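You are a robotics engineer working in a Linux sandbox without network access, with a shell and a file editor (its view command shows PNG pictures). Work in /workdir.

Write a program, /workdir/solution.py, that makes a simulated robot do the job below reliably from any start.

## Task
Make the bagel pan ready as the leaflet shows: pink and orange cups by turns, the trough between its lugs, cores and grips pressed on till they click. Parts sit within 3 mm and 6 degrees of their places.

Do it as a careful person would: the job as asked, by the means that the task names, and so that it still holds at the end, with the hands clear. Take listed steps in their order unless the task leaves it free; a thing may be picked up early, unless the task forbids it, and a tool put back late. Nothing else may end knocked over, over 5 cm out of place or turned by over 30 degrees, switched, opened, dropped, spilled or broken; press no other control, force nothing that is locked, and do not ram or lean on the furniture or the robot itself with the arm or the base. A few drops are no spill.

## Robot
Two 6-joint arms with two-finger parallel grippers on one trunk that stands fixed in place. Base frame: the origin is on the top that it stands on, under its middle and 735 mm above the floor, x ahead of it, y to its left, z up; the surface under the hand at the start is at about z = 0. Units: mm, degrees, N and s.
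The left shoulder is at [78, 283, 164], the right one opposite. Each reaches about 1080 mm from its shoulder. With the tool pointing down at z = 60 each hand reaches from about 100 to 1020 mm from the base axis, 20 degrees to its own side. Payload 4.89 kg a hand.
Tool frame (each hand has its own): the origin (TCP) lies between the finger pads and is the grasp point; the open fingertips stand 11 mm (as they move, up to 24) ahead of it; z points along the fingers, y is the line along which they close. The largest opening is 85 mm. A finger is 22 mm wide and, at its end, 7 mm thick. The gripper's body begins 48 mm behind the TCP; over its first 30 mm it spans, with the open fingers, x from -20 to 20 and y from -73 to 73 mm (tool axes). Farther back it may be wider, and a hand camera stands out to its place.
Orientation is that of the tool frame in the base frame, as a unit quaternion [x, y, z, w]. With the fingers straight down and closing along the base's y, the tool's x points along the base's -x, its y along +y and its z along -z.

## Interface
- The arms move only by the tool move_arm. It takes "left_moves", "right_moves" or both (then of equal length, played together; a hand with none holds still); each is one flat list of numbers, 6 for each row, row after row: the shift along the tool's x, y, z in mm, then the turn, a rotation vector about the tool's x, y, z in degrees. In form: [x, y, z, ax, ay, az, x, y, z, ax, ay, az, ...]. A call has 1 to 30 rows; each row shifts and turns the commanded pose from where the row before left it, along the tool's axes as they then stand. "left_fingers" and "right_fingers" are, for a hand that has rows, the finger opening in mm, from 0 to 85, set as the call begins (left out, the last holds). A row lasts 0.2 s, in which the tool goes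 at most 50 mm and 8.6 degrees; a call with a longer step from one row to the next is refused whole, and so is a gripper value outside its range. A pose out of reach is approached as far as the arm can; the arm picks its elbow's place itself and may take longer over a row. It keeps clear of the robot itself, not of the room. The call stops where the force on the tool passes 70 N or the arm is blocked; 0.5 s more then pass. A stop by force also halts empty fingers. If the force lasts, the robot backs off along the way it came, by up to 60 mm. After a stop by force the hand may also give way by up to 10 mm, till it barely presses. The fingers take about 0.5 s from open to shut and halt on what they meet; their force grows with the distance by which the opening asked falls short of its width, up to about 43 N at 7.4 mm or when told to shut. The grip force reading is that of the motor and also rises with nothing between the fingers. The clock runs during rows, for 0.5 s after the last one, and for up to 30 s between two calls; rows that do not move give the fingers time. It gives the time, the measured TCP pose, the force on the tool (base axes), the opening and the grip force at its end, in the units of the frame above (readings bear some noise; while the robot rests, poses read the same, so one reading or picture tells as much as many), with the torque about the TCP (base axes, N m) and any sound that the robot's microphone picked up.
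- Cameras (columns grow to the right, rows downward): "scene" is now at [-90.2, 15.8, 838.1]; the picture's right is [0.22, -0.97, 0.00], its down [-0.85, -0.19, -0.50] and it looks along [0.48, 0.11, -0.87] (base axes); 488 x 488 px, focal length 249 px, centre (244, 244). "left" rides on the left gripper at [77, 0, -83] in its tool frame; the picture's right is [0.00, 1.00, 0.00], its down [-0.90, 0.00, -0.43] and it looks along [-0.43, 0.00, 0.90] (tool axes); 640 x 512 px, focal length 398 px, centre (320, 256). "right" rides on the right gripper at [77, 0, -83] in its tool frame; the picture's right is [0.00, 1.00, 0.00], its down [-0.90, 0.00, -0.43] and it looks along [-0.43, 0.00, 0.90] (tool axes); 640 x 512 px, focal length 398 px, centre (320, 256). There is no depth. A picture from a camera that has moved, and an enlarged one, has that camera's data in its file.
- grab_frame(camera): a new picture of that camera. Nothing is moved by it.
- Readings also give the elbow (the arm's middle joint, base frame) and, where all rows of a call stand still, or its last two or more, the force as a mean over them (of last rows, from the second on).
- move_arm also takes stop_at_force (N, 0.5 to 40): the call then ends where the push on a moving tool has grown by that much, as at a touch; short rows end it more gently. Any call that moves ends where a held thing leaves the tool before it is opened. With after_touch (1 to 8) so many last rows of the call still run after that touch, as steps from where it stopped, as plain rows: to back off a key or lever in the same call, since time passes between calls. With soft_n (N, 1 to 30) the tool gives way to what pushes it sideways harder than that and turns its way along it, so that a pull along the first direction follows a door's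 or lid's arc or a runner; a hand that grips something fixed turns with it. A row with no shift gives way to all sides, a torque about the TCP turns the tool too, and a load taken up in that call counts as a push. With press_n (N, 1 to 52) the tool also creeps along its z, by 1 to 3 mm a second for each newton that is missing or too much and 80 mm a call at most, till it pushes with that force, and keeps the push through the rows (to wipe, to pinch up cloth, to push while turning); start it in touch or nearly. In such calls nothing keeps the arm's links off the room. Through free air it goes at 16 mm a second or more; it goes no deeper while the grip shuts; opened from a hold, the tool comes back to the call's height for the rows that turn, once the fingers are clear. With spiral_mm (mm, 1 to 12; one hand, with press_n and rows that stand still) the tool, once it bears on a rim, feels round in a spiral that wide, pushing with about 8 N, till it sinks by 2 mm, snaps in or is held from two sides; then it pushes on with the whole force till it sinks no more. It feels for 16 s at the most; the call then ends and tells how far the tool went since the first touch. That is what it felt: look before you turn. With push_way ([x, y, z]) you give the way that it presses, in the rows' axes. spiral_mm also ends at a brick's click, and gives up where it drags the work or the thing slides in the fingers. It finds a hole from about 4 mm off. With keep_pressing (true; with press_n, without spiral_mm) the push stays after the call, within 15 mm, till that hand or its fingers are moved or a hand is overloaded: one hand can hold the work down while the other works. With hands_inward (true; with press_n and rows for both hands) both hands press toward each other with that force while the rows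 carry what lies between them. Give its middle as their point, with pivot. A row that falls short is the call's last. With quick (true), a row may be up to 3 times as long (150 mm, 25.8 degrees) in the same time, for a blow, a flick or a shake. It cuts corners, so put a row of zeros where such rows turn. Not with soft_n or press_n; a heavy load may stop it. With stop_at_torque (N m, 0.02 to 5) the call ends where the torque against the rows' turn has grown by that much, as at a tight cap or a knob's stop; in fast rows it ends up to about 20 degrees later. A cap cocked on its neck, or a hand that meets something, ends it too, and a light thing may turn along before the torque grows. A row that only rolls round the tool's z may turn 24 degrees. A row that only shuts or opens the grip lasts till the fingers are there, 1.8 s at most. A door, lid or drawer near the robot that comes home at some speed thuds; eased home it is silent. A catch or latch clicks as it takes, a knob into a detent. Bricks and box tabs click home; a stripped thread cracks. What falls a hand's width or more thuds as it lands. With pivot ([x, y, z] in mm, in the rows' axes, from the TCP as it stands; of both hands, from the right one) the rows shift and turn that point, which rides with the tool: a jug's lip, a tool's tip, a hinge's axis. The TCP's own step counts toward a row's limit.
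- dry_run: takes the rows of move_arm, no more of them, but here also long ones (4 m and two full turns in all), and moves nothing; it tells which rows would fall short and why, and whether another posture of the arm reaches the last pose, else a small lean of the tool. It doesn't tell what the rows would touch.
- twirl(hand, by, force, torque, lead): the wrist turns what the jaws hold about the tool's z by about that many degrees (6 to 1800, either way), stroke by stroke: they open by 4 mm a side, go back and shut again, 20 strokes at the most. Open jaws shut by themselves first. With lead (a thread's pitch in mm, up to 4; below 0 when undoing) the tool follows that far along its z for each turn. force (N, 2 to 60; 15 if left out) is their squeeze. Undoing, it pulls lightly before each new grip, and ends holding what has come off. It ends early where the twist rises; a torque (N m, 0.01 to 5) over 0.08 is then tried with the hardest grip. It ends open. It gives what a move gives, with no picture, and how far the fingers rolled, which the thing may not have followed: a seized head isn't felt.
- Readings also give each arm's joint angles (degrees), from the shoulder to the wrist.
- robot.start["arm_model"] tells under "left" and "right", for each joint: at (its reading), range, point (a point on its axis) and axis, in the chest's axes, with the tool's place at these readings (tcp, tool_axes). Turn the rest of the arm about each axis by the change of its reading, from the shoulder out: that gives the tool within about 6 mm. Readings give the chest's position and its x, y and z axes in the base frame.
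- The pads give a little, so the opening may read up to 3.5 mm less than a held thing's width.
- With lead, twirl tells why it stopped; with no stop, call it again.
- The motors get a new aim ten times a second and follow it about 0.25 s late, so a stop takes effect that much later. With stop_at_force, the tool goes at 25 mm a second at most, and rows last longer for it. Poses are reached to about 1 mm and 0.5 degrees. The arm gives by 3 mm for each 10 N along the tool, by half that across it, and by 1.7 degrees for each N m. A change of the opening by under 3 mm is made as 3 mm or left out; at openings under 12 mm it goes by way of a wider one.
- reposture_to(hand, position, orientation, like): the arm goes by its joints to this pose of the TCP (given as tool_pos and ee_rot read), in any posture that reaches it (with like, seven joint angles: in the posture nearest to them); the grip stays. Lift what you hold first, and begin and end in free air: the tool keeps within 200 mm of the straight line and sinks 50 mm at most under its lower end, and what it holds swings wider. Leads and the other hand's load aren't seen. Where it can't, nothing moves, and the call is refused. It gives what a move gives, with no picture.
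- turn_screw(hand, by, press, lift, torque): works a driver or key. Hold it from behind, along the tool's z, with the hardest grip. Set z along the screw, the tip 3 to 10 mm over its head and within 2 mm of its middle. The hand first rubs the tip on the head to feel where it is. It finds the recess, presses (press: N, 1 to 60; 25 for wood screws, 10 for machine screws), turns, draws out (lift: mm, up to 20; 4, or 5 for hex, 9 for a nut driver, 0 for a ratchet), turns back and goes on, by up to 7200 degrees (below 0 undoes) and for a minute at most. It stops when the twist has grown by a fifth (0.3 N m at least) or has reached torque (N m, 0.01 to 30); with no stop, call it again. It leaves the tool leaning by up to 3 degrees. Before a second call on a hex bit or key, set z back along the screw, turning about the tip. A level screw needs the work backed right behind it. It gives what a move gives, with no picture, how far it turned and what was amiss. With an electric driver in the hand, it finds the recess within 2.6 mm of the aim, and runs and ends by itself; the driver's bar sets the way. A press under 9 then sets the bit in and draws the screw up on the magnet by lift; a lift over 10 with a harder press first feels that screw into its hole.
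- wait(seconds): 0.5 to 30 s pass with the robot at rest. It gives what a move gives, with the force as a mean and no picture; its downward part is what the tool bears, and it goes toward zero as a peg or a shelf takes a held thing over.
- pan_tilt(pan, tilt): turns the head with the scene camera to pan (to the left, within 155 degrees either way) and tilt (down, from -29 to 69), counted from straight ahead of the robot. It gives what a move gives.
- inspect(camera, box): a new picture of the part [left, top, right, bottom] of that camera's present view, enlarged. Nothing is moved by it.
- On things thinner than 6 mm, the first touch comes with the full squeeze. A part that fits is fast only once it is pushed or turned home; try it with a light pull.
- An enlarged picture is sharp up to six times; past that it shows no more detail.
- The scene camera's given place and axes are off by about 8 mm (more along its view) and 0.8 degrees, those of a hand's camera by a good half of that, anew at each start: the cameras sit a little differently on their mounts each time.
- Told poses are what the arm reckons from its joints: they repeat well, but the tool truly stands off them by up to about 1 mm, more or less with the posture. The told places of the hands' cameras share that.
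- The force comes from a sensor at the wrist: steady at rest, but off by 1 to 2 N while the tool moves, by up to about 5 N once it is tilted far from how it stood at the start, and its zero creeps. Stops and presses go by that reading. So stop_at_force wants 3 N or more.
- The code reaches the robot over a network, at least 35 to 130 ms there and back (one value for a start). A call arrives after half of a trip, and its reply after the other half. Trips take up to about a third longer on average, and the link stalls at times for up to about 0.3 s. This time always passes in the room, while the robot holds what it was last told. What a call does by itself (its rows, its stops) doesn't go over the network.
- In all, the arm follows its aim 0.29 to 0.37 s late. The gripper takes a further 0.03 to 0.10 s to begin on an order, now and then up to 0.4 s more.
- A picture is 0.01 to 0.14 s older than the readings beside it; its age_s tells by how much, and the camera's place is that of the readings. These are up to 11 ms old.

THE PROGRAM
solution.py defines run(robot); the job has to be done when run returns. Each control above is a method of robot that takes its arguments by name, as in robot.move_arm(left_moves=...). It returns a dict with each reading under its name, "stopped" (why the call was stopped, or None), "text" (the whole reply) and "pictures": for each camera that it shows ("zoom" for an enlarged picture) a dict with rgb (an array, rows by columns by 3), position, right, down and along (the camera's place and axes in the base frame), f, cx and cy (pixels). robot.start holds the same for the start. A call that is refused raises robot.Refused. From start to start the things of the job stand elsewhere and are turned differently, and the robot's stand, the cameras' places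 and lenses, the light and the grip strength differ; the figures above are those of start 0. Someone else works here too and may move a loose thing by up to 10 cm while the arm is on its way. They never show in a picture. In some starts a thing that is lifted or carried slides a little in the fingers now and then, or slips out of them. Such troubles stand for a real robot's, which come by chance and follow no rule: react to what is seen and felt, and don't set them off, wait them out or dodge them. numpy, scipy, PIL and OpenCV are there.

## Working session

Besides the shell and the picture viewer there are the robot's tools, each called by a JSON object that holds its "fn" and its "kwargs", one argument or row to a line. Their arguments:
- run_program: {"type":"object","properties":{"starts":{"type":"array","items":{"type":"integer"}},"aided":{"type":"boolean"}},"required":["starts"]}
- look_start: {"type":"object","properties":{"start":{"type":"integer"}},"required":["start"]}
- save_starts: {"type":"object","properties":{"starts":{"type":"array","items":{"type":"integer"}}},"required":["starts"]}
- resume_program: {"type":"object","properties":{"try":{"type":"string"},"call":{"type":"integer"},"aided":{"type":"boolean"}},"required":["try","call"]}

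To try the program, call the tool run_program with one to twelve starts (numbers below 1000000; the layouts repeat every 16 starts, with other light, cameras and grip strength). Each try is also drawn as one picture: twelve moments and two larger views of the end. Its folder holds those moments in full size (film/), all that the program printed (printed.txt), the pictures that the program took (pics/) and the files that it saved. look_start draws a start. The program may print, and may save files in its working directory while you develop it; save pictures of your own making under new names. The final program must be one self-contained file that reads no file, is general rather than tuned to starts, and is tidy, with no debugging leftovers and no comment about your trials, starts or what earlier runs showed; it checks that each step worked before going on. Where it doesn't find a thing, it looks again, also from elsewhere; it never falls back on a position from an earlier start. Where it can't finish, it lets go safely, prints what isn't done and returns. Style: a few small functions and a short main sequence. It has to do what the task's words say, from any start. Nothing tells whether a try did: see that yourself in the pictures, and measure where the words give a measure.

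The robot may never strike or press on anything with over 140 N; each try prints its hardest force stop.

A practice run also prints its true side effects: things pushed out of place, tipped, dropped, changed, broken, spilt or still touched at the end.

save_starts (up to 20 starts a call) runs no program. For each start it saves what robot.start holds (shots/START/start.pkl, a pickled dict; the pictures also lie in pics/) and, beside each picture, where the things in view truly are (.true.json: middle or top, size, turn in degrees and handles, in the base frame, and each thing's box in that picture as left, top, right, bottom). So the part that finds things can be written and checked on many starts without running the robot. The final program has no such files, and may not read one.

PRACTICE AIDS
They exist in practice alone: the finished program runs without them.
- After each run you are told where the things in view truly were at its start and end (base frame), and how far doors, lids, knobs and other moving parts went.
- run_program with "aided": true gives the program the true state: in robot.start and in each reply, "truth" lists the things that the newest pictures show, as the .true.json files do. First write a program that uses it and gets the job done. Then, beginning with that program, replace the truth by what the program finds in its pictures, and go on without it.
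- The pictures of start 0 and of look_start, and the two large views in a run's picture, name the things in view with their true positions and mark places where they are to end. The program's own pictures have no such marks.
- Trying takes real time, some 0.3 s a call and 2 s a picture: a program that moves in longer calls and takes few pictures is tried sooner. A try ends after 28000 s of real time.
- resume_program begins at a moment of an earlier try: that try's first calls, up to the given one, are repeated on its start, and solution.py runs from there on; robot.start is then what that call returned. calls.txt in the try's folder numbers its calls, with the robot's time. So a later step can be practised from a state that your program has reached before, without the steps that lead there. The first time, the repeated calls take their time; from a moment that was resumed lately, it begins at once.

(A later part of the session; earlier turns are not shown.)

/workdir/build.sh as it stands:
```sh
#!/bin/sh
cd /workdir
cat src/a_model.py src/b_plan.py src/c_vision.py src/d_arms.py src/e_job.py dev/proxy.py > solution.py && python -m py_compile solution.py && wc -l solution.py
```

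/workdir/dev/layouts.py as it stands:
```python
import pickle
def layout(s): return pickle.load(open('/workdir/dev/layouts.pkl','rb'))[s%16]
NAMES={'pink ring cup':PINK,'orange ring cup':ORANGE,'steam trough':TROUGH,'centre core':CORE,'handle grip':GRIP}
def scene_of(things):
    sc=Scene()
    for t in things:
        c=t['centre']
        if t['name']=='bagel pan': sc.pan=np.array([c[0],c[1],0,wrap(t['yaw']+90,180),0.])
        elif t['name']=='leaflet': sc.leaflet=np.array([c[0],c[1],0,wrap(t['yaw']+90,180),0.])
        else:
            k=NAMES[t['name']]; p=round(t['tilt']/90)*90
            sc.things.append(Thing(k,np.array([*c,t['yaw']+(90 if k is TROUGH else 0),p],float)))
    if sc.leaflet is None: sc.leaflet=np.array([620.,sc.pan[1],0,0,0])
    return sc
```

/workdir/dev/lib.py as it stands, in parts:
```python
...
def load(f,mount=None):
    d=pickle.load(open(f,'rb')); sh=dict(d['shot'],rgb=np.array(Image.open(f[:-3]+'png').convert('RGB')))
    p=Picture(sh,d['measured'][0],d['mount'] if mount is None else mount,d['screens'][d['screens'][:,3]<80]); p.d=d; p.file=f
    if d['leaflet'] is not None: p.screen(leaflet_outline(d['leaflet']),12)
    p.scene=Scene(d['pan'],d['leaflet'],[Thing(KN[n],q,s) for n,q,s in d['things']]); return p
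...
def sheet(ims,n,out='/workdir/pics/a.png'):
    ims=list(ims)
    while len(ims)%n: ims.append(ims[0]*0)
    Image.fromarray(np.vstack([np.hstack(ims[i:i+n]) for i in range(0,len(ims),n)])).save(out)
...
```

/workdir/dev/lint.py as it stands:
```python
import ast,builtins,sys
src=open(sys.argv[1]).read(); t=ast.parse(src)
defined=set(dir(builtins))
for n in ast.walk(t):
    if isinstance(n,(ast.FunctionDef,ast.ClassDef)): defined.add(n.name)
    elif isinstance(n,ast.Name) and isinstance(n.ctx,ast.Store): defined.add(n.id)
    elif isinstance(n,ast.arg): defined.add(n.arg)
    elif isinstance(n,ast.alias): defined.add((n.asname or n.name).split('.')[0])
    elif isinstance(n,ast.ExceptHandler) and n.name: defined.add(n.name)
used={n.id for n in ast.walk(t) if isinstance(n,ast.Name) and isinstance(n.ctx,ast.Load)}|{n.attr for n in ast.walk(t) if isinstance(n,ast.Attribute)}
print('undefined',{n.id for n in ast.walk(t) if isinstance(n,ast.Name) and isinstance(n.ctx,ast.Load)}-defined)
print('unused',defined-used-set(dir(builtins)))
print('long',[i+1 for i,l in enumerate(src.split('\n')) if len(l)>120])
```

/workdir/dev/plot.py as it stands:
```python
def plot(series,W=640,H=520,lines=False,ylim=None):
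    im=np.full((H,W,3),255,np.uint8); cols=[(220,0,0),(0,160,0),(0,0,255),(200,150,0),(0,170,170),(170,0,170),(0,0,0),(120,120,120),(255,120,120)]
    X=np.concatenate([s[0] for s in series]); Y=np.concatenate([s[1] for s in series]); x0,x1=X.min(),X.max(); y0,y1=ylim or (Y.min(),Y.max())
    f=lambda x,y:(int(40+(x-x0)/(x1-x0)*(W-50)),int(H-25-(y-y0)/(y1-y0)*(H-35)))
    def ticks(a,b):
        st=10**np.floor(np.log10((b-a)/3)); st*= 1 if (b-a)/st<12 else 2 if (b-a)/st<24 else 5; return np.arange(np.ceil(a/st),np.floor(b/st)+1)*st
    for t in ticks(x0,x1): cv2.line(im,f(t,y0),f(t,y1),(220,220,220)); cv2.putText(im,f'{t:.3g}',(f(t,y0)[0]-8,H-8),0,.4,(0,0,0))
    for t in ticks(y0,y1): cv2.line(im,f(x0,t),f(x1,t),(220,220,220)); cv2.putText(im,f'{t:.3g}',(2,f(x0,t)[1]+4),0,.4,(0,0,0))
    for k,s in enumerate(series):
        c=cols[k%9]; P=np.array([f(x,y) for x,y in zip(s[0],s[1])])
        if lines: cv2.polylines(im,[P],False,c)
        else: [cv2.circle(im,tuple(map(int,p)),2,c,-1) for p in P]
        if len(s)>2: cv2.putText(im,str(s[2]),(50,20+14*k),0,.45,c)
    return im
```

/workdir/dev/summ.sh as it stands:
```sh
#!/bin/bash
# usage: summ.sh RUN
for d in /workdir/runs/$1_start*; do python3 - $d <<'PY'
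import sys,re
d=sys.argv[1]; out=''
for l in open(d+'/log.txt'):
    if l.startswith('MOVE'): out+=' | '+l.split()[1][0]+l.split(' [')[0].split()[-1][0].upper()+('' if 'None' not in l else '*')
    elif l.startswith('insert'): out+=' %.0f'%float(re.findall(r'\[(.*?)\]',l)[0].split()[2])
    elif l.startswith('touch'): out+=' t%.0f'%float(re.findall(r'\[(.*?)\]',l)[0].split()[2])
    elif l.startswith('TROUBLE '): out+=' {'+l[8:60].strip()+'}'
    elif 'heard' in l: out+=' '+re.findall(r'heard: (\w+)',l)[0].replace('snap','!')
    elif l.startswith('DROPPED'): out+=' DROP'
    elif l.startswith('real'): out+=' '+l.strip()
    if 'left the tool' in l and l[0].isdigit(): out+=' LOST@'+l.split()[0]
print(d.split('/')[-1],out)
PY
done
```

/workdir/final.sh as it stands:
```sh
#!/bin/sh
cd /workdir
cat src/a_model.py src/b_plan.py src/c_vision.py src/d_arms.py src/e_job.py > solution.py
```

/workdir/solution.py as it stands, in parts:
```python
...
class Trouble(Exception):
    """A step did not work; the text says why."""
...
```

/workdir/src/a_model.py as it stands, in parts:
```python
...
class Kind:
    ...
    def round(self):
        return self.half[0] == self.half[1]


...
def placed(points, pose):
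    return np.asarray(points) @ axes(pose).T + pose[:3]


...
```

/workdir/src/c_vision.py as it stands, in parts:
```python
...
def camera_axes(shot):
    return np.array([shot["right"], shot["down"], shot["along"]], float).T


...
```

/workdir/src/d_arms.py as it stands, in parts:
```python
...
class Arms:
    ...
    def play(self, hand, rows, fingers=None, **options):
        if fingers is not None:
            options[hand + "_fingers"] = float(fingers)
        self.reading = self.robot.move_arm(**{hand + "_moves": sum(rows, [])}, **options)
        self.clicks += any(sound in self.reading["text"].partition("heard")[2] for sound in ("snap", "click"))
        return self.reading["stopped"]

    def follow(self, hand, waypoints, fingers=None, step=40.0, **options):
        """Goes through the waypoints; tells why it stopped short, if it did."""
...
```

```bash
cd /workdir && cat > /tmp/lf.py <<'EOF'
exec(open('/workdir/dev/lib.py').read())
ims={}
for d in sorted(glob.glob('/workdir/runs/02[368]_start*')):
    s=int(d.split('start')[-1])%16
    for f in sorted(glob.glob(d+'/p[0-9]*.pkl')):
        k=pickle.load(open(f,'rb'))
        if k['leaflet'] is None: continue
        sh=k['shot']; R=camera_axes(sh); eye=np.array(sh['position'])
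        c=placed([[0,210,265],[0,-210,265],[-96.5,-210,0],[-96.5,210,0]],k['leaflet']); q=(c-eye)@R
        if (q[:,2]<40).any(): continue
        px=np.array([sh['cx'],sh['cy']])+sh['f']*q[:,:2]/q[:,2:]
        H=cv2.getPerspectiveTransform(np.float32(px),np.float32([[0,0],[420,0],[420,282],[0,282]]))
        m=cv2.warpPerspective(np.ones((512,640),np.uint8),H,(420,282)).mean()
        if m>ims.get(s,(0,))[0]: ims[s]=(m,cv2.warpPerspective(np.array(Image.open(f[:-3]+'png').convert('RGB')),H,(420,282)))
print({s:round(v[0],2) for s,v in ims.items()})
sheet([ims[s][1] for s in sorted(ims)],4)
EOF
python3 /tmp/lf.py
```

```text
{12: np.float64(0.43), 13: np.float64(0.41), 14: np.float64(0.44), 15: np.float64(0.5), 4: np.float64(0.44), 5: np.float64(0.41), 8: np.float64(0.43), 11: np.float64(0.52), 0: np.float64(0.44), 1: np.float64(0.44), 2: np.float64(0.41), 3: np.float64(0.52), 6: np.float64(0.47), 7: np.float64(0.52), 9: np.float64(0.53), 10: np.float64(0.43)}
```

View /workdir/pics/a.png

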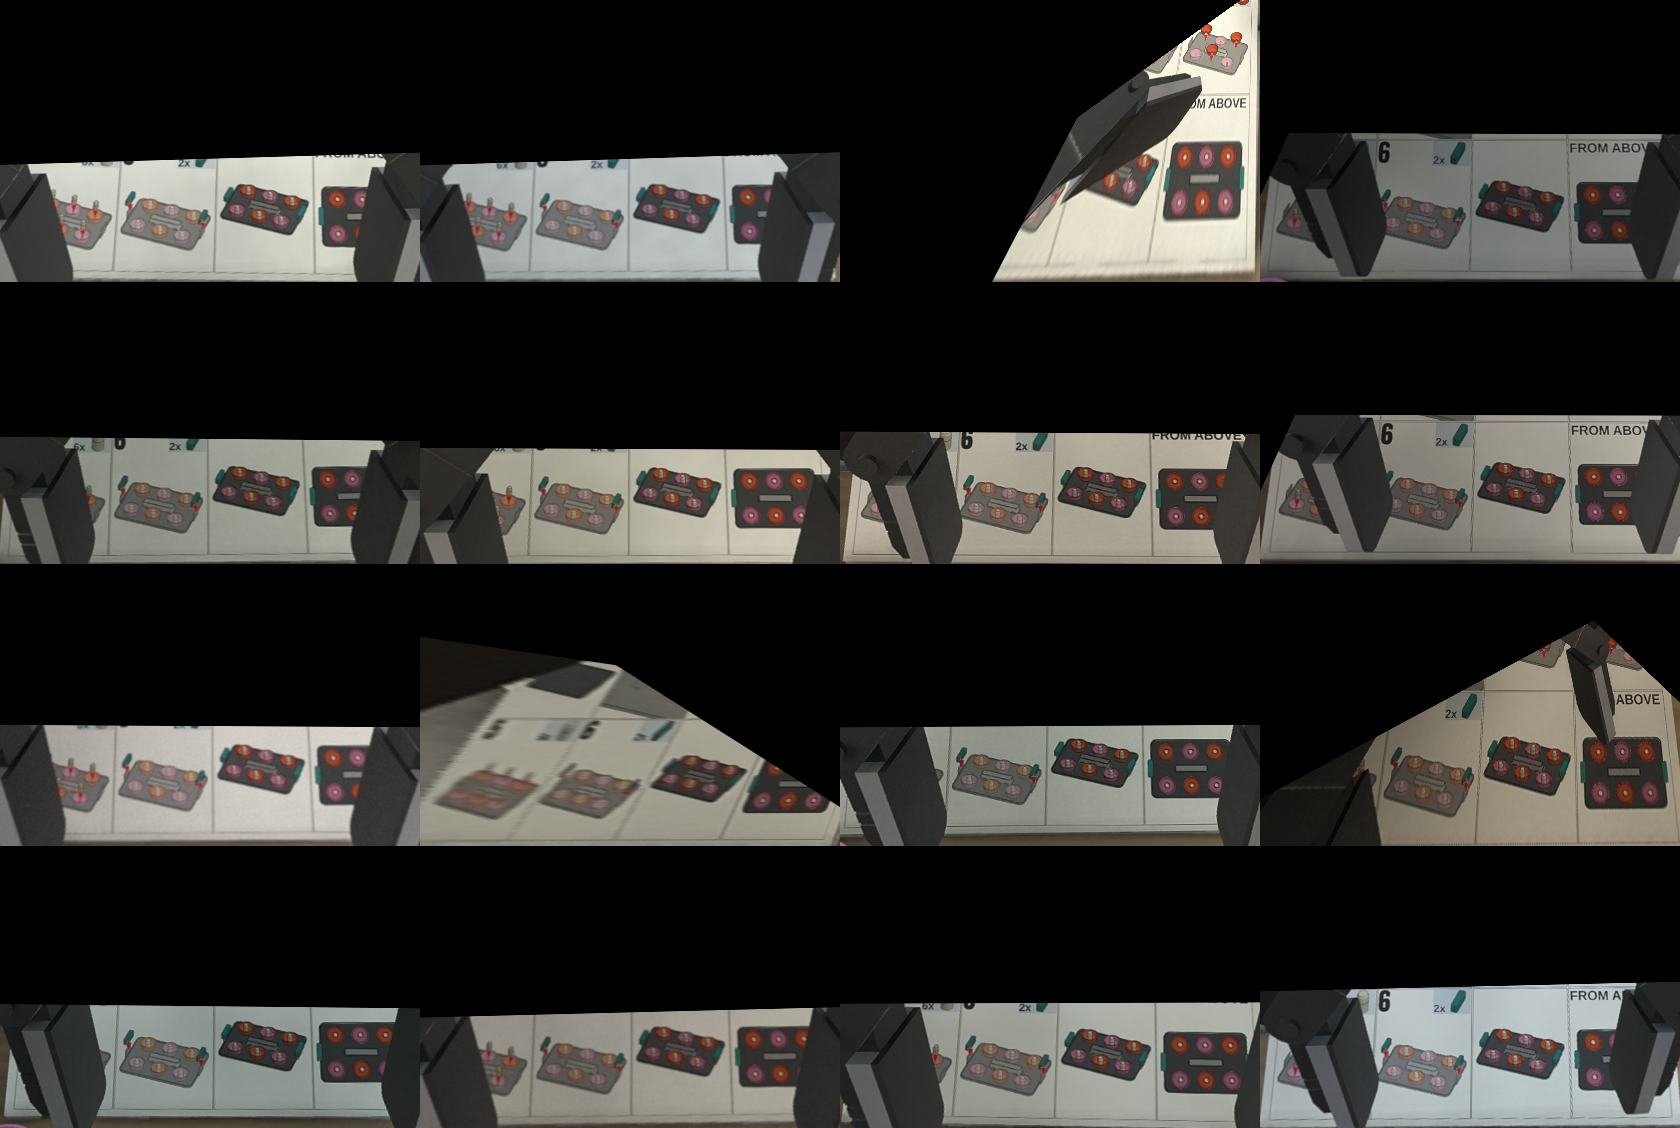

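```bash
cd /workdir && python3 - <<'EOF'
def sub(f,a,b):
    s=open(f).read(); assert s.count(a)==1,(f,a,s.count(a)); open(f,'w').write(s.replace(a,b))
sub('src/d_arms.py','''        self.reading = self.robot.move_arm(**{hand + "_moves": sum(rows, [])}, **options)
''','''        try:
            self.reading = self.robot.move_arm(**{hand + "_moves": sum(rows, [])}, **options)
        except self.robot.Refused as refusal:
            raise Trouble(f"a move was refused: {refusal}") from refusal
''')
EOF
./final.sh; python3 dev/lint.py solution.py; ./build.sh
```

```text
undefined set()
unused {'run', '_', '__init__'}
long []
1496 solution.py
```

{"fn": "run_program", "kwargs": {
  "starts": [81,83,84,87,88,89,91,92,82,95,86,80],
  "aided": true
}}

```text
start 81: the program ran to its end; ended at 592 s after 414 calls; force stops 0; side effects: none; picture: runs/031_start81/film.png
truly, at the start (base frame, mm): bagel pan middle [327.0, -30.0, 20.0], turned -85.0 degrees; pink ring cup middle [221.0, 185.0, 12.0], turned -72.0 degrees; orange ring cup middle [351.0, 175.0, 12.0], turned -87.0 degrees; pink ring cup middle [410.0, 287.0, 12.0], turned 9.0 degrees; orange ring cup middle [222.0, 305.0, 12.0], turned -104.0 degrees; pink ring cup middle [443.0, 179.0, 12.0], turned -79.0 degrees; orange ring cup middle [550.0, 300.0, 12.0], turned -171.0 degrees; steam trough middle [426.0, -294.0, 12.0], turned -82.0 degrees; centre core middle [275.0, -325.0, 17.0], turned -91.0 degrees; centre core middle [266.0, -380.0, 10.0], turned -4.0 degrees; handle grip middle [500.0, -290.0, 13.0], turned -84.0 degrees; handle grip middle [534.0, -353.0, 9.0], turned 58.0 degrees; leaflet middle [624.0, -39.0, 133.0], turned -95.0 degrees
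truly, at the end (base frame, mm): bagel pan middle [327.0, -31.0, 20.0], turned -85.0 degrees; pink ring cup middle [260.0, 52.0, 16.0], turned -87.0 degrees; orange ring cup middle [380.0, 62.0, 16.0], turned -123.0 degrees; pink ring cup middle [275.0, -123.0, 16.0], turned 4.0 degrees; orange ring cup middle [268.0, -36.0, 16.0], turned -55.0 degrees; pink ring cup middle [387.0, -26.0, 16.0], turned -75.0 degrees; orange ring cup middle [395.0, -113.0, 16.0], turned -156.0 degrees; steam trough middle [327.0, -31.0, 16.0], turned -85.0 degrees; centre core middle [394.0, -114.0, 26.0], turned -110.0 degrees; centre core middle [274.0, -123.0, 26.0], turned -91.0 degrees; centre core middle [380.0, 62.0, 26.0], turned -110.0 degrees; handle grip middle [339.0, -177.0, 35.0], turned -86.0 degrees; handle grip middle [315.0, 115.0, 35.0], turned 95.0 degrees

start 83: the program ran to its end; ended at 741 s after 528 calls; force stops 0; side effects: none; picture: runs/031_start83/film.png
truly, at the start (base frame, mm): bagel pan middle [238.0, 3.0, 20.0], turned -88.0 degrees; pink ring cup middle [57.0, 247.0, 12.0], turned -102.0 degrees; orange ring cup middle [175.0, 230.0, 12.0], turned 22.0 degrees; pink ring cup middle [250.0, 325.0, 12.0], turned -99.0 degrees; orange ring cup middle [153.0, 329.0, 12.0], turned -85.0 degrees; pink ring cup middle [318.0, 221.0, 12.0], turned -100.0 degrees; orange ring cup middle [376.0, 344.0, 12.0], turned -101.0 degrees; steam trough middle [264.0, -281.0, 12.0], turned -97.0 degrees; centre core middle [-4.0, -84.0, 10.0], turned 80.0 degrees; centre core middle [41.0, -167.0, 10.0], turned 170.0 degrees; centre core middle [0.0, -317.0, 10.0], turned -144.0 degrees; centre core middle [100.0, -231.0, 17.0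], turned -129.0 degrees; centre core middle [148.0, -262.0, 17.0], turned -102.0 degrees; handle grip middle [268.0, -181.0, 13.0], turned -106.0 degrees; handle grip middle [442.0, -213.0, 13.0], turned -58.0 degrees; leaflet middle [469.0, 42.0, 133.0], turned -90.0 degrees
truly, at the end (base frame, mm): bagel pan middle [238.0, 3.0, 20.0], turned -88.0 degrees; pink ring cup middle [175.0, 88.0, 16.0], turned -57.0 degrees; orange ring cup middle [295.0, 93.0, 16.0], turned 58.0 degrees; pink ring cup middle [181.0, -87.0, 16.0], turned -86.0 degrees; orange ring cup middle [179.0, 1.0, 16.0], turned -100.0 degrees; pink ring cup middle [298.0, 5.0, 16.0], turned -107.0 degrees; orange ring cup middle [302.0, -83.0, 16.0], turned -52.0 degrees; steam trough middle [239.0, 3.0, 20.0], turned -88.0 degrees; centre core middle [175.0, 89.0, 26.0], turned -48.0 degrees; centre core middle [301.0, -83.0, 26.0], turned -96.0 degrees; centre core middle [182.0, -87.0, 26.0], turned 83.0 degrees; handle grip middle [233.0, 149.0, 35.0], turned -88.0 degrees; handle grip middle [244.0, -144.0, 35.0], turned 92.0 degrees; leaflet middle [469.0, 42.0, 133.0], turned -90.0 degrees

start 84: the program ran to its end; ended at 632 s after 458 calls; force stops 0; side effects: none; picture: runs/031_start84/film.png
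truly, at the start (base frame, mm): bagel pan middle [322.0, 64.0, 20.0], turned -80.0 degrees; pink ring cup middle [249.0, 292.0, 12.0], turned -89.0 degrees; orange ring cup middle [341.0, 288.0, 12.0], turned -83.0 degrees; pink ring cup middle [398.0, 390.0, 12.0], turned -90.0 degrees; orange ring cup middle [240.0, 388.0, 12.0], turned -102.0 degrees; pink ring cup middle [458.0, 286.0, 12.0], turned -99.0 degrees; orange ring cup middle [567.0, 386.0, 12.0], turned -94.0 degrees; steam trough middle [416.0, -225.0, 12.0], turned -96.0 degrees; centre core middle [361.0, -128.0, 10.0], turned 8.0 degrees; centre core middle [285.0, -153.0, 17.0], turned -59.0 degrees; centre core middle [211.0, -211.0, 17.0], turned -104.0 degrees; centre core middle [341.0, -166.0, 17.0], turned -93.0 degrees; centre core middle [284.0, -212.0, 17.0], turned -116.0 degrees; centre core middle [476.0, -178.0, 17.0], turned -91.0 degrees; handle grip middle [589.0, -175.0, 13.0], turned -115.0 degrees; handle grip middle [488.0, -280.0, 13.0], turned -63.0 degrees
truly, at the end (base frame, mm): bagel pan middle [322.0, 64.0, 20.0], turned -80.0 degrees; pink ring cup middle [247.0, 140.0, 16.0], turned -101.0 degrees; orange ring cup middle [365.0, 161.0, 16.0], turned -96.0 degrees; pink ring cup middle [279.0, -33.0, 16.0], turned -105.0 degrees; orange ring cup middle [263.0, 53.0, 16.0], turned -118.0 degrees; pink ring cup middle [381.0, 75.0, 16.0], turned -106.0 degrees; orange ring cup middle [397.0, -12.0, 16.0], turned -79.0 degrees; steam trough middle [321.0, 64.0, 16.0], turned -80.0 degrees; centre core middle [247.0, 140.0, 26.0], turned 120.0 degrees; centre core middle [365.0, 161.0, 26.0], turned -64.0 degrees; centre core middle [263.0, 53.0, 26.0], turned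 -103.0 degrees; centre core middle [381.0, 75.0, 26.0], turned -96.0 degrees; centre core middle [279.0, -33.0, 26.0], turned -113.0 degrees; centre core middle [397.0, -12.0, 26.0], turned -90.0 degrees; handle grip middle [348.0, -80.0, 35.0], turned -80.0 degrees; handle grip middle [296.0, 208.0, 35.0], turned -80.0 degrees

start 87: the program ran to its end; ended at 662 s after 475 calls; force stops 0; side effects: none; picture: runs/031_start87/film.png
truly, at the start (base frame, mm): bagel pan middle [394.0, 45.0, 20.0], turned -87.0 degrees; pink ring cup middle [277.0, 254.0, 12.0], turned -95.0 degrees; orange ring cup middle [364.0, 274.0, 12.0], turned -90.0 degrees; pink ring cup middle [395.0, 422.0, 12.0], turned -81.0 degrees; orange ring cup middle [176.0, 314.0, 12.0], turned -70.0 degrees; pink ring cup middle [460.0, 268.0, 12.0], turned -84.0 degrees; orange ring cup middle [485.0, 405.0, 12.0], turned -99.0 degrees; steam trough middle [415.0, -208.0, 12.0], turned -83.0 degrees; centre core middle [214.0, -39.0, 17.0], turned -55.0 degrees; centre core middle [248.0, -244.0, 17.0], turned -69.0 degrees; centre core middle [373.0, -356.0, 10.0], turned 82.0 degrees; centre core middle [265.0, -148.0, 17.0], turned -72.0 degrees; centre core middle [273.0, -199.0, 17.0], turned -66.0 degrees; centre core middle [292.0, -297.0, 10.0], turned -13.0 degrees; handle grip middle [572.0, -194.0, 9.0], turned -13.0 degrees; handle grip middle [457.0, -318.0, 13.0], turned -84.0 degrees
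truly, at the end (base frame, mm): bagel pan middle [394.0, 45.0, 20.0], turned -87.0 degrees; pink ring cup middle [330.0, 130.0, 16.0], turned -110.0 degrees; orange ring cup middle [450.0, 136.0, 16.0], turned -76.0 degrees; pink ring cup middle [339.0, -46.0, 16.0], turned -50.0 degrees; orange ring cup middle [334.0, 42.0, 16.0], turned -55.0 degrees; pink ring cup middle [454.0, 48.0, 16.0], turned -84.0 degrees; orange ring cup middle [458.0, -40.0, 16.0], turned -84.0 degrees; steam trough middle [395.0, 44.0, 16.0], turned -87.0 degrees; centre core middle [459.0, -40.0, 26.0], turned -57.0 degrees; centre core middle [339.0, -46.0, 26.0], turned -66.0 degrees; centre core middle [335.0, 42.0, 26.0], turned -91.0 degrees; centre core middle [454.0, 48.0, 26.0], turned -66.0 degrees; centre core middle [330.0, 130.0, 26.0], turned 118.0 degrees; handle grip middle [388.0, 191.0, 35.0], turned -87.0 degrees; handle grip middle [401.0, -101.0, 35.0], turned -87.0 degrees; leaflet middle [619.0, 92.0, 133.0], turned -90.0 degrees

start 88: the program ran to its end; ended at 625 s after 447 calls; force stops 0; side effects: none; picture: runs/031_start88/film.png
truly, at the start (base frame, mm): bagel pan middle [341.0, 11.0, 20.0], turned 90.0 degrees; pink ring cup middle [213.0, 252.0, 12.0], turned -69.0 degrees; orange ring cup middle [373.0, 233.0, 12.0], turned -106.0 degrees; pink ring cup middle [401.0, 325.0, 12.0], turned -92.0 degrees; orange ring cup middle [230.0, 351.0, 12.0], turned -95.0 degrees; pink ring cup middle [497.0, 188.0, 12.0], turned -91.0 degrees; orange ring cup middle [600.0, 314.0, 12.0], turned -56.0 degrees; steam trough middle [429.0, -300.0, 12.0], turned -82.0 degrees; centre core middle [282.0, -219.0, 10.0], turned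 42.0 degrees; handle grip middle [463.0, -181.0, 13.0], turned -103.0 degrees; handle grip middle [523.0, -263.0, 9.0], turned 170.0 degrees; leaflet middle [644.0, 6.0, 133.0], turned -89.0 degrees
truly, at the end (base frame, mm): bagel pan middle [341.0, 11.0, 20.0], turned 90.0 degrees; pink ring cup middle [280.0, -77.0, 16.0], turned -53.0 degrees; orange ring cup middle [400.0, -78.0, 16.0], turned -76.0 degrees; pink ring cup middle [282.0, 99.0, 16.0], turned -119.0 degrees; orange ring cup middle [281.0, 11.0, 16.0], turned -107.0 degrees; pink ring cup middle [402.0, 10.0, 16.0], turned -91.0 degrees; orange ring cup middle [402.0, 98.0, 16.0], turned -39.0 degrees; steam trough middle [340.0, 10.0, 16.0], turned -90.0 degrees; centre core middle [401.0, 10.0, 26.0], turned -89.0 degrees; centre core middle [400.0, -78.0, 26.0], turned -88.0 degrees; centre core middle [280.0, -77.0, 26.0], turned 144.0 degrees; handle grip middle [342.0, 157.0, 35.0], turned -91.0 degrees; handle grip middle [340.0, -136.0, 35.0], turned 89.0 degrees

start 89: the program ran to its end; ended at 647 s after 462 calls; force stops 0; side effects: none; picture: runs/031_start89/film.png
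truly, at the start (base frame, mm): bagel pan middle [274.0, 105.0, 20.0], turned -81.0 degrees; pink ring cup middle [216.0, 322.0, 12.0], turned -96.0 degrees; orange ring cup middle [315.0, 325.0, 12.0], turned -97.0 degrees; pink ring cup middle [344.0, 444.0, 12.0], turned -75.0 degrees; pink ring cup middle [407.0, 328.0, 12.0], turned -29.0 degrees; orange ring cup middle [448.0, 456.0, 12.0], turned -84.0 degrees; steam trough middle [384.0, -210.0, 12.0], turned -96.0 degrees; centre core middle [125.0, -161.0, 17.0], turned -79.0 degrees; centre core middle [242.0, -223.0, 10.0], turned 103.0 degrees; centre core middle [189.0, -182.0, 17.0], turned -108.0 degrees; centre core middle [297.0, -291.0, 10.0], turned 128.0 degrees; handle grip middle [447.0, -76.0, 9.0], turned -16.0 degrees; handle grip middle [556.0, -133.0, 13.0], turned -106.0 degrees; leaflet middle [595.0, 177.0, 133.0], turned -89.0 degrees
truly, at the end (base frame, mm): bagel pan middle [274.0, 104.0, 20.0], turned -81.0 degrees; pink ring cup middle [201.0, 182.0, 16.0], turned -96.0 degrees; orange ring cup middle [320.0, 201.0, 16.0], turned -75.0 degrees; pink ring cup middle [227.0, 9.0, 16.0], turned -47.0 degrees; orange ring cup middle [214.0, 95.0, 16.0], turned 163.0 degrees; pink ring cup middle [333.0, 113.0, 16.0], turned -9.0 degrees; orange ring cup middle [346.0, 26.0, 16.0], turned -99.0 degrees; steam trough middle [273.0, 105.0, 16.0], turned -81.0 degrees; centre core middle [333.0, 113.0, 26.0], turned -124.0 degrees; centre core middle [346.0, 26.0, 26.0], turned -79.0 degrees; handle grip middle [252.0, 249.0, 35.0], turned 99.0 degrees; handle grip middle [295.0, -40.0, 35.0], turned -81.0 degrees; leaflet middle [595.0, 177.0, 133.0], turned -89.0 degrees

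start 91: the program ran to its end; ended at 718 s after 539 calls; force stops 0; side effects: none; picture: runs/031_start91/film.png
truly, at the start (base frame, mm): bagel pan middle [200.0, -46.0, 20.0], turned -90.0 degrees; pink ring cup middle [172.0, 178.0, 12.0], turned -114.0 degrees; orange ring cup middle [259.0, 179.0, 12.0], turned -90.0 degrees; pink ring cup middle [289.0, 284.0, 12.0], turned -97.0 degrees; orange ring cup middle [190.0, 305.0, 12.0], turned -65.0 degrees; pink ring cup middle [365.0, 113.0, 12.0], turned -68.0 degrees; orange ring cup middle [380.0, 325.0, 12.0], turned -70.0 degrees; steam trough middle [298.0, -355.0, 12.0], turned -96.0 degrees; centre core middle [69.0, -202.0, 10.0], turned -94.0 degrees; centre core middle [53.0, -273.0, 17.0], turned -112.0 degrees; centre core middle [126.0, -277.0, 17.0], turned -84.0 degrees; centre core middle [144.0, -314.0, 17.0], turned -94.0 degrees; centre core middle [182.0, -312.0, 17.0], turned -96.0 degrees; handle grip middle [415.0, -285.0, 9.0], turned 16.0 degrees; handle grip middle [357.0, -225.0, 13.0], turned -89.0 degrees; leaflet middle [542.0, -5.0, 133.0], turned -89.0 degrees
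truly, at the end (base frame, mm): bagel pan middle [200.0, -45.0, 20.0], turned -90.0 degrees; pink ring cup middle [139.0, 42.0, 16.0], turned -115.0 degrees; orange ring cup middle [259.0, 43.0, 16.0], turned -61.0 degrees; pink ring cup middle [141.0, -134.0, 16.0], turned -85.0 degrees; orange ring cup middle [140.0, -46.0, 16.0], turned -62.0 degrees; pink ring cup middle [260.0, -45.0, 16.0], turned -70.0 degrees; orange ring cup middle [261.0, -133.0, 16.0], turned -45.0 degrees; steam trough middle [201.0, -45.0, 16.0], turned -90.0 degrees; centre core middle [140.0, -46.0, 26.0], turned 122.0 degrees; centre core middle [260.0, -45.0, 26.0], turned 173.0 degrees; centre core middle [139.0, 42.0, 26.0], turned 65.0 degrees; centre core middle [261.0, -133.0, 26.0], turned -129.0 degrees; centre core middle [259.0, 43.0, 26.0], turned -147.0 degrees; centre core middle [141.0, -134.0, 26.0], turned -152.0 degrees; handle grip middle [199.0, 101.0, 35.0], turned -89.0 degrees; handle grip middle [201.0, -192.0, 35.0], turned -90.0 degrees

start 92: the program ran to its end; ended at 609 s after 440 calls; force stops 0; side effects: none; picture: runs/031_start92/film.png
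truly, at the start (base frame, mm): bagel pan middle [215.0, 83.0, 20.0], turned -88.0 degrees; orange ring cup middle [218.0, 286.0, 12.0], turned -99.0 degrees; pink ring cup middle [302.0, 395.0, 12.0], turned -98.0 degrees; pink ring cup middle [348.0, 293.0, 12.0], turned -89.0 degrees; orange ring cup middle [396.0, 433.0, 12.0], turned 160.0 degrees; steam trough middle [315.0, -203.0, 12.0], turned -96.0 degrees; centre core middle [131.0, -167.0, 10.0], turned -53.0 degrees; centre core middle [139.0, -252.0, 10.0], turned -116.0 degrees; centre core middle [213.0, -232.0, 17.0], turned -115.0 degrees; centre core middle [325.0, -114.0, 17.0], turned -95.0 degrees; centre core middle [195.0, -176.0, 17.0], turned -80.0 degrees; centre core middle [244.0, -329.0, 17.0], turned -115.0 degrees; handle grip middle [481.0, -168.0, 13.0], turned -114.0 degrees; handle grip middle [397.0, -216.0, 13.0], turned -98.0 degrees; leaflet middle [516.0, 116.0, 133.0], turned -89.0 degrees
truly, at the end (base frame, mm): bagel pan middle [216.0, 82.0, 20.0], turned -88.0 degrees; pink ring cup middle [153.0, 168.0, 16.0], turned -99.0 degrees; orange ring cup middle [272.0, 173.0, 16.0], turned -62.0 degrees; pink ring cup middle [160.0, -8.0, 16.0], turned -85.0 degrees; orange ring cup middle [156.0, 80.0, 16.0], turned -110.0 degrees; pink ring cup middle [276.0, 85.0, 16.0], turned -94.0 degrees; orange ring cup middle [280.0, -3.0, 16.0], turned -172.0 degrees; steam trough middle [216.0, 82.0, 16.0], turned -88.0 degrees; centre core middle [156.0, 80.0, 26.0], turned 172.0 degrees; centre core middle [152.0, 168.0, 26.0], turned -84.0 degrees; centre core middle [272.0, 173.0, 26.0], turned -133.0 degrees; centre core middle [279.0, -3.0, 26.0], turned -92.0 degrees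; centre core middle [276.0, 85.0, 26.0], turned -77.0 degrees; centre core middle [160.0, -8.0, 26.0], turned -112.0 degrees; handle grip middle [222.0, -64.0, 35.0], turned -88.0 degrees; handle grip middle [210.0, 229.0, 35.0], turned 92.0 degrees

start 82: the program ran to its end; ended at 612 s after 436 calls; force stops 0; side effects: none; picture: runs/031_start82/film.png
truly, at the start (base frame, mm): bagel pan middle [235.0, 30.0, 20.0], turned 12.0 degrees; pink ring cup middle [180.0, 229.0, 12.0], turned -83.0 degrees; orange ring cup middle [328.0, 239.0, 12.0], turned -94.0 degrees; pink ring cup middle [358.0, 345.0, 12.0], turned -87.0 degrees; orange ring cup middle [241.0, 367.0, 12.0], turned -101.0 degrees; pink ring cup middle [437.0, 224.0, 12.0], turned -85.0 degrees; orange ring cup middle [525.0, 277.0, 12.0], turned -104.0 degrees; steam trough middle [379.0, -269.0, 12.0], turned -90.0 degrees; handle grip middle [440.0, -208.0, 9.0], turned 161.0 degrees; handle grip middle [536.0, -298.0, 13.0], turned -91.0 degrees; leaflet middle [588.0, 0.0, 133.0], turned -90.0 degrees
truly, at the end (base frame, mm): bagel pan middle [236.0, 30.0, 20.0], turned 12.0 degrees; pink ring cup middle [137.0, 71.0, 16.0], turned -97.0 degrees; orange ring cup middle [223.0, 89.0, 16.0], turned -127.0 degrees; pink ring cup middle [248.0, -29.0, 16.0], turned -146.0 degrees; orange ring cup middle [162.0, -47.0, 16.0], turned -151.0 degrees; pink ring cup middle [309.0, 107.0, 16.0], turned -140.0 degrees; orange ring cup middle [334.0, -11.0, 16.0], turned -87.0 degrees; steam trough middle [236.0, 30.0, 16.0], turned -168.0 degrees; centre core middle [248.0, -29.0, 26.0], turned -91.0 degrees; centre core middle [223.0, 89.0, 26.0], turned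 -96.0 degrees; centre core middle [137.0, 71.0, 26.0], turned 114.0 degrees; centre core middle [309.0, 107.0, 26.0], turned -99.0 degrees; centre core middle [334.0, -11.0, 26.0], turned -113.0 degrees; centre core middle [162.0, -47.0, 26.0], turned -133.0 degrees; handle grip middle [92.0, 0.0, 35.0], turned 12.0 degrees; handle grip middle [379.0, 60.0, 35.0], turned -168.0 degrees

start 95: the program ran to its end; ended at 623 s after 423 calls; force stops 0; side effects: none; picture: runs/031_start95/film.png
truly, at the start (base frame, mm): bagel pan middle [380.0, -27.0, 20.0], turned -92.0 degrees; pink ring cup middle [183.0, 88.0, 12.0], turned -88.0 degrees; orange ring cup middle [352.0, 177.0, 12.0], turned -90.0 degrees; pink ring cup middle [407.0, 309.0, 12.0], turned -95.0 degrees; orange ring cup middle [263.0, 317.0, 12.0], turned -120.0 degrees; pink ring cup middle [448.0, 181.0, 12.0], turned -88.0 degrees; orange ring cup middle [509.0, 278.0, 12.0], turned -95.0 degrees; steam trough middle [403.0, -355.0, 12.0], turned -93.0 degrees; centre core middle [412.0, -236.0, 10.0], turned -89.0 degrees; centre core middle [256.0, -352.0, 10.0], turned -11.0 degrees; centre core middle [448.0, -232.0, 17.0], turned -79.0 degrees; handle grip middle [483.0, -280.0, 13.0], turned -98.0 degrees; handle grip middle [579.0, -323.0, 9.0], turned -89.0 degrees; leaflet middle [621.0, -11.0, 133.0], turned -94.0 degrees
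truly, at the end (base frame, mm): bagel pan middle [379.0, -27.0, 20.0], turned -92.0 degrees; pink ring cup middle [316.0, -112.0, 16.0], turned -103.0 degrees; orange ring cup middle [436.0, -117.0, 16.0], turned -105.0 degrees; pink ring cup middle [323.0, 64.0, 16.0], turned -124.0 degrees; orange ring cup middle [320.0, -24.0, 16.0], turned -150.0 degrees; pink ring cup middle [440.0, -29.0, 16.0], turned -92.0 degrees; orange ring cup middle [443.0, 59.0, 16.0], turned -127.0 degrees; steam trough middle [380.0, -26.0, 16.0], turned -92.0 degrees; centre core middle [319.0, -24.0, 26.0], turned 116.0 degrees; centre core middle [436.0, -117.0, 26.0], turned -85.0 degrees; centre core middle [316.0, -112.0, 26.0], turned 113.0 degrees; centre core middle [439.0, -29.0, 26.0], turned -98.0 degrees; centre core middle [443.0, 59.0, 26.0], turned -73.0 degrees; handle grip middle [385.0, 120.0, 35.0], turned -92.0 degrees; handle grip middle [374.0, -173.0, 35.0], turned 88.0 degrees

start 86: the program ran to its end; ended at 603 s after 419 calls; force stops 0; side effects: none; picture: runs/031_start86/film.png
truly, at the start (base frame, mm): bagel pan middle [364.0, 105.0, 20.0], turned -80.0 degrees; pink ring cup middle [152.0, 308.0, 12.0], turned -65.0 degrees; orange ring cup middle [313.0, 338.0, 12.0], turned -90.0 degrees; pink ring cup middle [394.0, 427.0, 12.0], turned -89.0 degrees; orange ring cup middle [196.0, 405.0, 12.0], turned 156.0 degrees; pink ring cup middle [480.0, 322.0, 12.0], turned -97.0 degrees; orange ring cup middle [498.0, 418.0, 12.0], turned -116.0 degrees; steam trough middle [420.0, -151.0, 12.0], turned -72.0 degrees; centre core middle [170.0, 1.0, 10.0], turned -70.0 degrees; centre core middle [223.0, -174.0,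 10.0], turned 97.0 degrees; centre core middle [303.0, -198.0, 17.0], turned -76.0 degrees; centre core middle [292.0, -130.0, 17.0], turned -77.0 degrees; centre core middle [353.0, -178.0, 17.0], turned -119.0 degrees; centre core middle [427.0, -255.0, 17.0], turned -129.0 degrees; handle grip middle [502.0, -169.0, 13.0], turned -94.0 degrees; handle grip middle [527.0, -253.0, 13.0], turned -88.0 degrees
truly, at the end (base frame, mm): bagel pan middle [364.0, 105.0, 20.0], turned -80.0 degrees; pink ring cup middle [290.0, 181.0, 16.0], turned -51.0 degrees; orange ring cup middle [409.0, 201.0, 16.0], turned -108.0 degrees; pink ring cup middle [320.0, 8.0, 16.0], turned -102.0 degrees; orange ring cup middle [306.0, 94.0, 16.0], turned 157.0 degrees; pink ring cup middle [423.0, 115.0, 16.0], turned -98.0 degrees; orange ring cup middle [439.0, 28.0, 16.0], turned -130.0 degrees; steam trough middle [364.0, 105.0, 16.0], turned -80.0 degrees; centre core middle [305.0, 94.0, 26.0], turned 55.0 degrees; centre core middle [290.0, 181.0, 26.0], turned -40.0 degrees; centre core middle [423.0, 115.0, 26.0], turned -125.0 degrees; handle grip middle [389.0, -40.0, 35.0], turned -80.0 degrees; handle grip middle [339.0, 249.0, 35.0], turned -80.0 degrees; leaflet middle [635.0, 144.0, 133.0], turned -90.0 degrees

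start 80: the program ran to its end; ended at 531 s after 394 calls; force stops 0; side effects: none; picture: runs/031_start80/film.png
truly, at the start (base frame, mm): bagel pan middle [328.0, 120.0, 20.0], turned -89.0 degrees; orange ring cup middle [292.0, 346.0, 12.0], turned 108.0 degrees; pink ring cup middle [383.0, 471.0, 12.0], turned -90.0 degrees; pink ring cup middle [424.0, 325.0, 12.0], turned -93.0 degrees; orange ring cup middle [558.0, 445.0, 12.0], turned -92.0 degrees; steam trough middle [406.0, -175.0, 12.0], turned -80.0 degrees; centre core middle [304.0, -105.0, 17.0], turned -119.0 degrees; centre core middle [212.0, -107.0, 10.0], turned 176.0 degrees; centre core middle [183.0, -250.0, 17.0], turned -112.0 degrees; centre core middle [469.0, 1.0, 17.0], turned -114.0 degrees; centre core middle [286.0, -179.0, 17.0], turned -68.0 degrees; handle grip middle [565.0, -137.0, 13.0], turned -69.0 degrees; handle grip middle [575.0, -196.0, 13.0], turned -99.0 degrees; leaflet middle [622.0, 121.0, 133.0], turned -95.0 degrees
truly, at the end (base frame, mm): bagel pan middle [327.0, 120.0, 20.0], turned -89.0 degrees; pink ring cup middle [266.0, 208.0, 16.0], turned -104.0 degrees; orange ring cup middle [267.0, 120.0, 16.0], turned 97.0 degrees; pink ring cup middle [268.0, 31.0, 16.0], turned -61.0 degrees; orange ring cup middle [387.0, 209.0, 16.0], turned 105.0 degrees; pink ring cup middle [387.0, 121.0, 16.0], turned -100.0 degrees; orange ring cup middle [389.0, 33.0, 16.0], turned -63.0 degrees; steam trough middle [328.0, 120.0, 16.0], turned -89.0 degrees; centre core middle [388.0, 33.0, 26.0], turned -116.0 degrees; handle grip middle [329.0, -26.0, 35.0], turned -89.0 degrees; handle grip middle [326.0, 267.0, 35.0], turned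 -89.0 degrees; leaflet middle [622.0, 121.0, 133.0], turned -95.0 degrees
```

```bash
cd /workdir; dev/summ.sh 031
```

```text
031_start80  | tR 0 | pL 18 | pL 17 | pL 17 | oL 18 | oL 17 | oL 17 | cL ! 0 | cR {the core is not where it was} | cR ! -2 | cR ! 1 | cR ! -0 | cR* | cR ! 0 | cR* | cR ! 1 | gR ! -0 | gR ! 0 real 912 cpu 30
031_start81  | tR 0 | pL 18 | pL 18 | pL 17 | oL 18 | oL 17 | oL {the orange cup is not where it was} | oL 17 | cR ! -0 | cR ! 0 | cR ! -0 | cR ! 0 | cR* | cR ! -1 | cR* | cR ! -0 | gR ! 0 | gR* {the grip has to be taken another way} | gR* | gR ! -0 real 948 cpu 31
031_start82  | tR 7 -0 | pL 18 | pL 18 | pL 18 | oL 17 | oL 17 | oL 18 | cR ! 0 | cR ! 1 | cR ! 0 | cR ! 0 | cR ! 0 | cR* {the fingers did not get hold of the core} | cR* | cR ! 0 | gR ! -0 | gR* | gR* | gR* | gL ! -0 real 1001 cpu 33
031_start83  | tR 6 7 7 7 LOST@85 {a part could not be carried to its place} | tL -0 | pL 19 | pL 18 | pL 18 | oL 19 | oL 18 | oL {the orange cup has to be taken another way} | oL* | oL 18 | cR ! 0 | cR ! -0 | cR* | cR ! 0 | cR* | cR ! 0 | cR* | cR* | cR ! 0 | cR* | cR* | cR ! 1 | gR ! 0 | gR ! -0 real 1196 cpu 41
031_start84  | tR 6 7 7 8 7 8 {the trough does not go onto its seat} | tR -0 | pL 18 | pL 18 | pL 17 | oL 18 | oL 18 | oL 17 | cR ! -0 | cR ! 0 | cR ! 0 | cR ! -0 | cR ! 0 | cR* {the core is not where it was} | cR* | cR* | cR ! 0 | gR ! 0 | gR ! -0 real 1030 cpu 34
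031_start86  | tR 7 7 7 7 0 | pL 17 | pL 17 | pL 18 | oL 17 | oL 18 | oL 18 | cR ! 1 | cR ! 0 | cR ! 0 | cR ! 0 | cL* | cR ! 0 | cR* | cR ! 1 | gR ! 0 | gR ! 0 real 987 cpu 29
031_start87  | tR 7 6 7 7 6 7 {the trough does not go onto its seat} | tR -0 | pL 17 | pL 17 | pL 17 | oL 17 | oL 17 | oL 17 | cR ! 0 | cR ! 0 | cR ! 0 | cR ! -0 | cR* | cR ! 0 | cR* | cR ! 0 | gR ! 0 | gR* | gR* | gR ! 0 real 1057 cpu 33
031_start88  | tR 6 7 7 7 -0 | pL 18 | pL 17 | pL 18 | oL 17 | oL 18 | oL 18 | cR ! -0 | cR ! -0 | cR ! -0 | cR ! -0 | cR ! -1 | cR* | cR* | cR ! -0 | gR ! -0 | gR* | gR* | gR ! 0 real 1007 cpu 34
031_start89  | tR 6 5 7 7 -0 | pL {the pink cup is not where it was} | pL 18 | pL 18 | pL 17 | oL 18 | oL 17 | oL 17 | cR 12 ! -0 | cR ! 0 | cR ! -2 | cR ! 0 | cR* | cR ! -0 | cR* | cR ! -3 | gR ! 0 | gR* | gR* | gR ! -1 real 1053 cpu 33
031_start91  | tR 7 7 7 7 -0 | pL 18 | pL 18 | pL 18 | oL 18 | oL 17 | oL 18 | cR {the fingers did not get hold of the core} | cR ! -0 | cR ! 1 | cR ! 0 | cR* | cR ! -0 | cR* | cR* | cR ! 0 {no core is where a hand can take it} | cR* | cR* | cR ! 0 | gR ! -0 | gL* | gR ! 0 real 1159 cpu 40
031_start92  | tR 6 -0 | pL 17 | pL 17 | pL* | pL 18 | oL 18 | oL 17 | oL 17 | cR ! 1 | cR ! 0 | cR ! -0 | cR ! -1 | cR* | cR* | cR ! -0 | cR* | cR* | cR ! -0 | gR ! 0 | gL ! -0 real 1027 cpu 32
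031_start95  | tR 7 0 | pL 18 | pL 18 | pL 17 | oL 17 | oL 17 | oL 17 | cR ! 0 | cR ! 0 | cR ! 0 | cR ! 0 | cR* | cR ! 0 | cR* | cR ! 0 | gR ! -0 | gR* | gR* | gR ! 2 real 1000 cpu 31
```

```bash
cd /workdir && for r in 031_start83 031_start84 031_start87 031_start88 031_start80 028_start67 028_start68 028_start72; do echo $r; grep -A1 "MOVE trough" runs/$r/log.txt | sed -E 's/ +/ /g' | cut -c1-200 | head -2;  grep "look.*steam trough" runs/$r/log.txt | sed -E 's/ +/ /g' | sed -n '2,4p' | cut -c1-200; done
```

```text
031_start83
MOVE trough right [ 265.13 -281. 12. -6.91 0. ] [ 265.74 -276.03 32.75 83.09 20. ] -> [239.23 2.65 16. 2.11 0. ] [239.05 7.65 36.75 92.11 20. ] (0, 0, 4.0, 0) 40
56 look right [ 265.76 -275.93 86.71 83.08 19.98] steam trough [264.0, -281.0, 12.0] yaw -97.0 tilt 0 rel [-20.26 1.02 72.01]
64 look right [238.76 7.77 86.5 92.18 20.01] steam trough [238.0, 1.0, 66.0] yaw -88.0 tilt 0 rel [-0.84 0.4 21.52]
70 look right [238.68 8. 86.53 91.98 19.86] steam trough [239.0, 2.0, 66.0] yaw -88.0 tilt 0 rel [-0.87 0.13 21.55]
76 look right [238.65 7.74 86.44 92.12 19.99] steam trough [239.0, 1.0, 66.0] yaw -88.0 tilt 0 rel [-0.82 0.12 21.3 ]
031_start84
MOVE trough right [ 416.19 -223.09 12. -6.03 0. ] [ 416.19 -223.09 33.63 -96.03 0. ] -> [321.6 64.03 16. 10.47 0. ] [321.6 64.03 37.63 -79.53 0. ] (0, 0, 4.0, 0) 12
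50 look right [ 416.34 -223.19 87.8 -96.02 -0.1 ] steam trough [416.0, -225.0, 12.0] yaw -96.0 tilt 0 rel [-1.22 -0.34 76.21]
58 look right [321.48 63.89 88.18 -79.58 -0.03] steam trough [322.0, 62.0, 66.0] yaw -80.0 tilt 0 rel [-1.78 0.39 21.91]
64 look right [321.45 63.85 88.33 -79.5 0.11] steam trough [322.0, 62.0, 66.0] yaw -80.0 tilt 0 rel [-1.85 0.01 22.39]
70 look right [320.97 63.82 88.3 -79.26 -0.01] steam trough [321.0, 62.0, 66.0] yaw -80.0 tilt 1 rel [-1.69 0.26 22.3 ]
031_start87
MOVE trough right [ 414.85 -207.5 12. 7. 0. ] [ 414.85 -207.5 33.63 -83. 0. ] -> [393.92 44.97 16. 2.77 0. ] [393.92 44.97 37.63 -87.23 0. ] (0, 0, 4.0, 0) 11
50 look right [ 414.56 -207.5 87.68 -83.03 0.05] steam trough [415.0, -208.0, 12.0] yaw -83.0 tilt 0 rel [-0.84 1.02 75.8 ]
58 look right [393.79 44.61 87.92 -87.16 0. ] steam trough [393.0, 45.0, 66.0] yaw -87.0 tilt 0 rel [-0.28 -0.35 21.5 ]
64 look right [393.93 44.31 88.13 -87.33 0.02] steam trough [394.0, 44.0, 66.0] yaw -88.0 tilt 0 rel [-0.35 0.49 22.2 ]
70 look right [394.01 44.34 88.31 -87.15 -0.05] steam trough [394.0, 44.0, 67.0] yaw -87.0 tilt 0 rel [-0.35 0.3 21.8 ]
031_start88
MOVE trough right [ 428.48 -299.77 12. 8.23 0. ] [ 428.48 -299.77 33.63 -81.77 0. ] -> [341.42 9.68 16. -0.48 0. ] [341.42 9.68 37.63 -90.48 0. ] (0, 0, 4.0, 0) 11
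53 look right [ 428.43 -299.84 87.89 -81.76 0.05] steam trough [429.0, -300.0, 12.0] yaw -82.0 tilt 0 rel [-0.3 0.46 76.5 ]
61 look right [341.02 9.23 87.82 -90.48 -0.07] steam trough [340.0, 9.0, 66.0] yaw -90.0 tilt 0 rel [-0.01 -0.07 21.4 ]
67 look right [340.42 9.02 87.91 -90.44 0.07] steam trough [340.0, 8.0, 66.0] yaw -91.0 tilt 0 rel [-0.49 -0.07 21.7 ]
73 look right [340.42 9.32 88.12 -90.33 0.1 ] steam trough [341.0, 9.0, 67.0] yaw -90.0 tilt 0 rel [-0.52 0.66 21.4 ]
031_start80
MOVE trough right [ 406.42 -174.07 12. 10.46 0. ] [ 406.42 -174.07 33.63 100.46 0. ] -> [326.69 120.18 16. 0.67 0. ] [326.69 120.18 37.63 90.67 0. ] (0, 0, 4.0, 0) 12
50 look right [ 406.41 -174.35 87.47 100.41 0.05] steam trough [406.0, -175.0, 12.0] yaw -80.0 tilt 0 rel [-0.3 0.59 75.1 ]
58 look right [326.73 119.41 87.34 90.66 -0.05] steam trough [327.0, 120.0, 66.0] yaw -89.0 tilt 0 rel [-0.24 -0.2 21.2 ]
028_start67
MOVE trough right [ 263.68 -280.46 12. -7.04 0. ] [ 264.29 -275.5 32.75 82.96 20. ] -> [238.3 3.27 16. 2.21 0. ] [238.1 8.27 36.75 92.21 20. ] (0, 0, 4.0, 0) 40
55 look right [ 264.27 -275.62 86.62 82.89 19.98] steam trough [211.0, -271.0, 12.0] yaw -97.0 tilt 0 rel [-23.62 53.13 70.67]
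64 look right [ 212.67 -265.4 86.59 83.07 19.97] steam trough [211.0, -271.0, 12.0] yaw -97.0 tilt 0 rel [-19.84 1.19 71.73]
72 look right [238.11 8.66 86.42 92.07 20.06] steam trough [238.0, 3.0, 66.0] yaw -88.0 tilt 0 rel [-1.28 0.25 20.84]
028_start68
MOVE trough right [ 415.36 -225.48 12. -5.63 0. ] [ 415.36 -225.48 33.63 -95.63 0. ] -> [321.58 64.31 16. 10.57 0. ] [321.58 64.31 37.63 -79.43 0. ] (0, 0, 4.0, 0) 12
49 look right [ 415.52 -225.51 87.71 -95.65 0.02] steam trough [416.0, -225.0, 12.0] yaw -96.0 tilt 0 rel [ 0.52 0.37 75.9 ]
57 look right [321.37 64.71 88.09 -79.39 -0.05] steam trough [322.0, 63.0, 66.0] yaw -79.0 tilt 0 rel [-1.48 0.57 21.61]
028_start72
MOVE trough right [ 427.87 -299.35 12. 8.12 0. ] [ 427.87 -299.35 33.63 -81.88 0. ] -> [339.79 10.7 16. -0.44 0. ] [339.79 10.7 37.63 -90.44 0. ] (0, 0, 4.0, 0) 11
61 look right [ 427.85 -299.58 87.71 -81.95 -0. ] steam trough [429.0, -300.0, 12.0] yaw -82.0 tilt 0 rel [-0.05 0.99 75.9 ]
69 look right [339.73 10.52 87.88 -90.43 0.02] steam trough [340.0, 10.0, 66.0] yaw -90.0 tilt 0 rel [-0.13 0.43 21.6 ]
```

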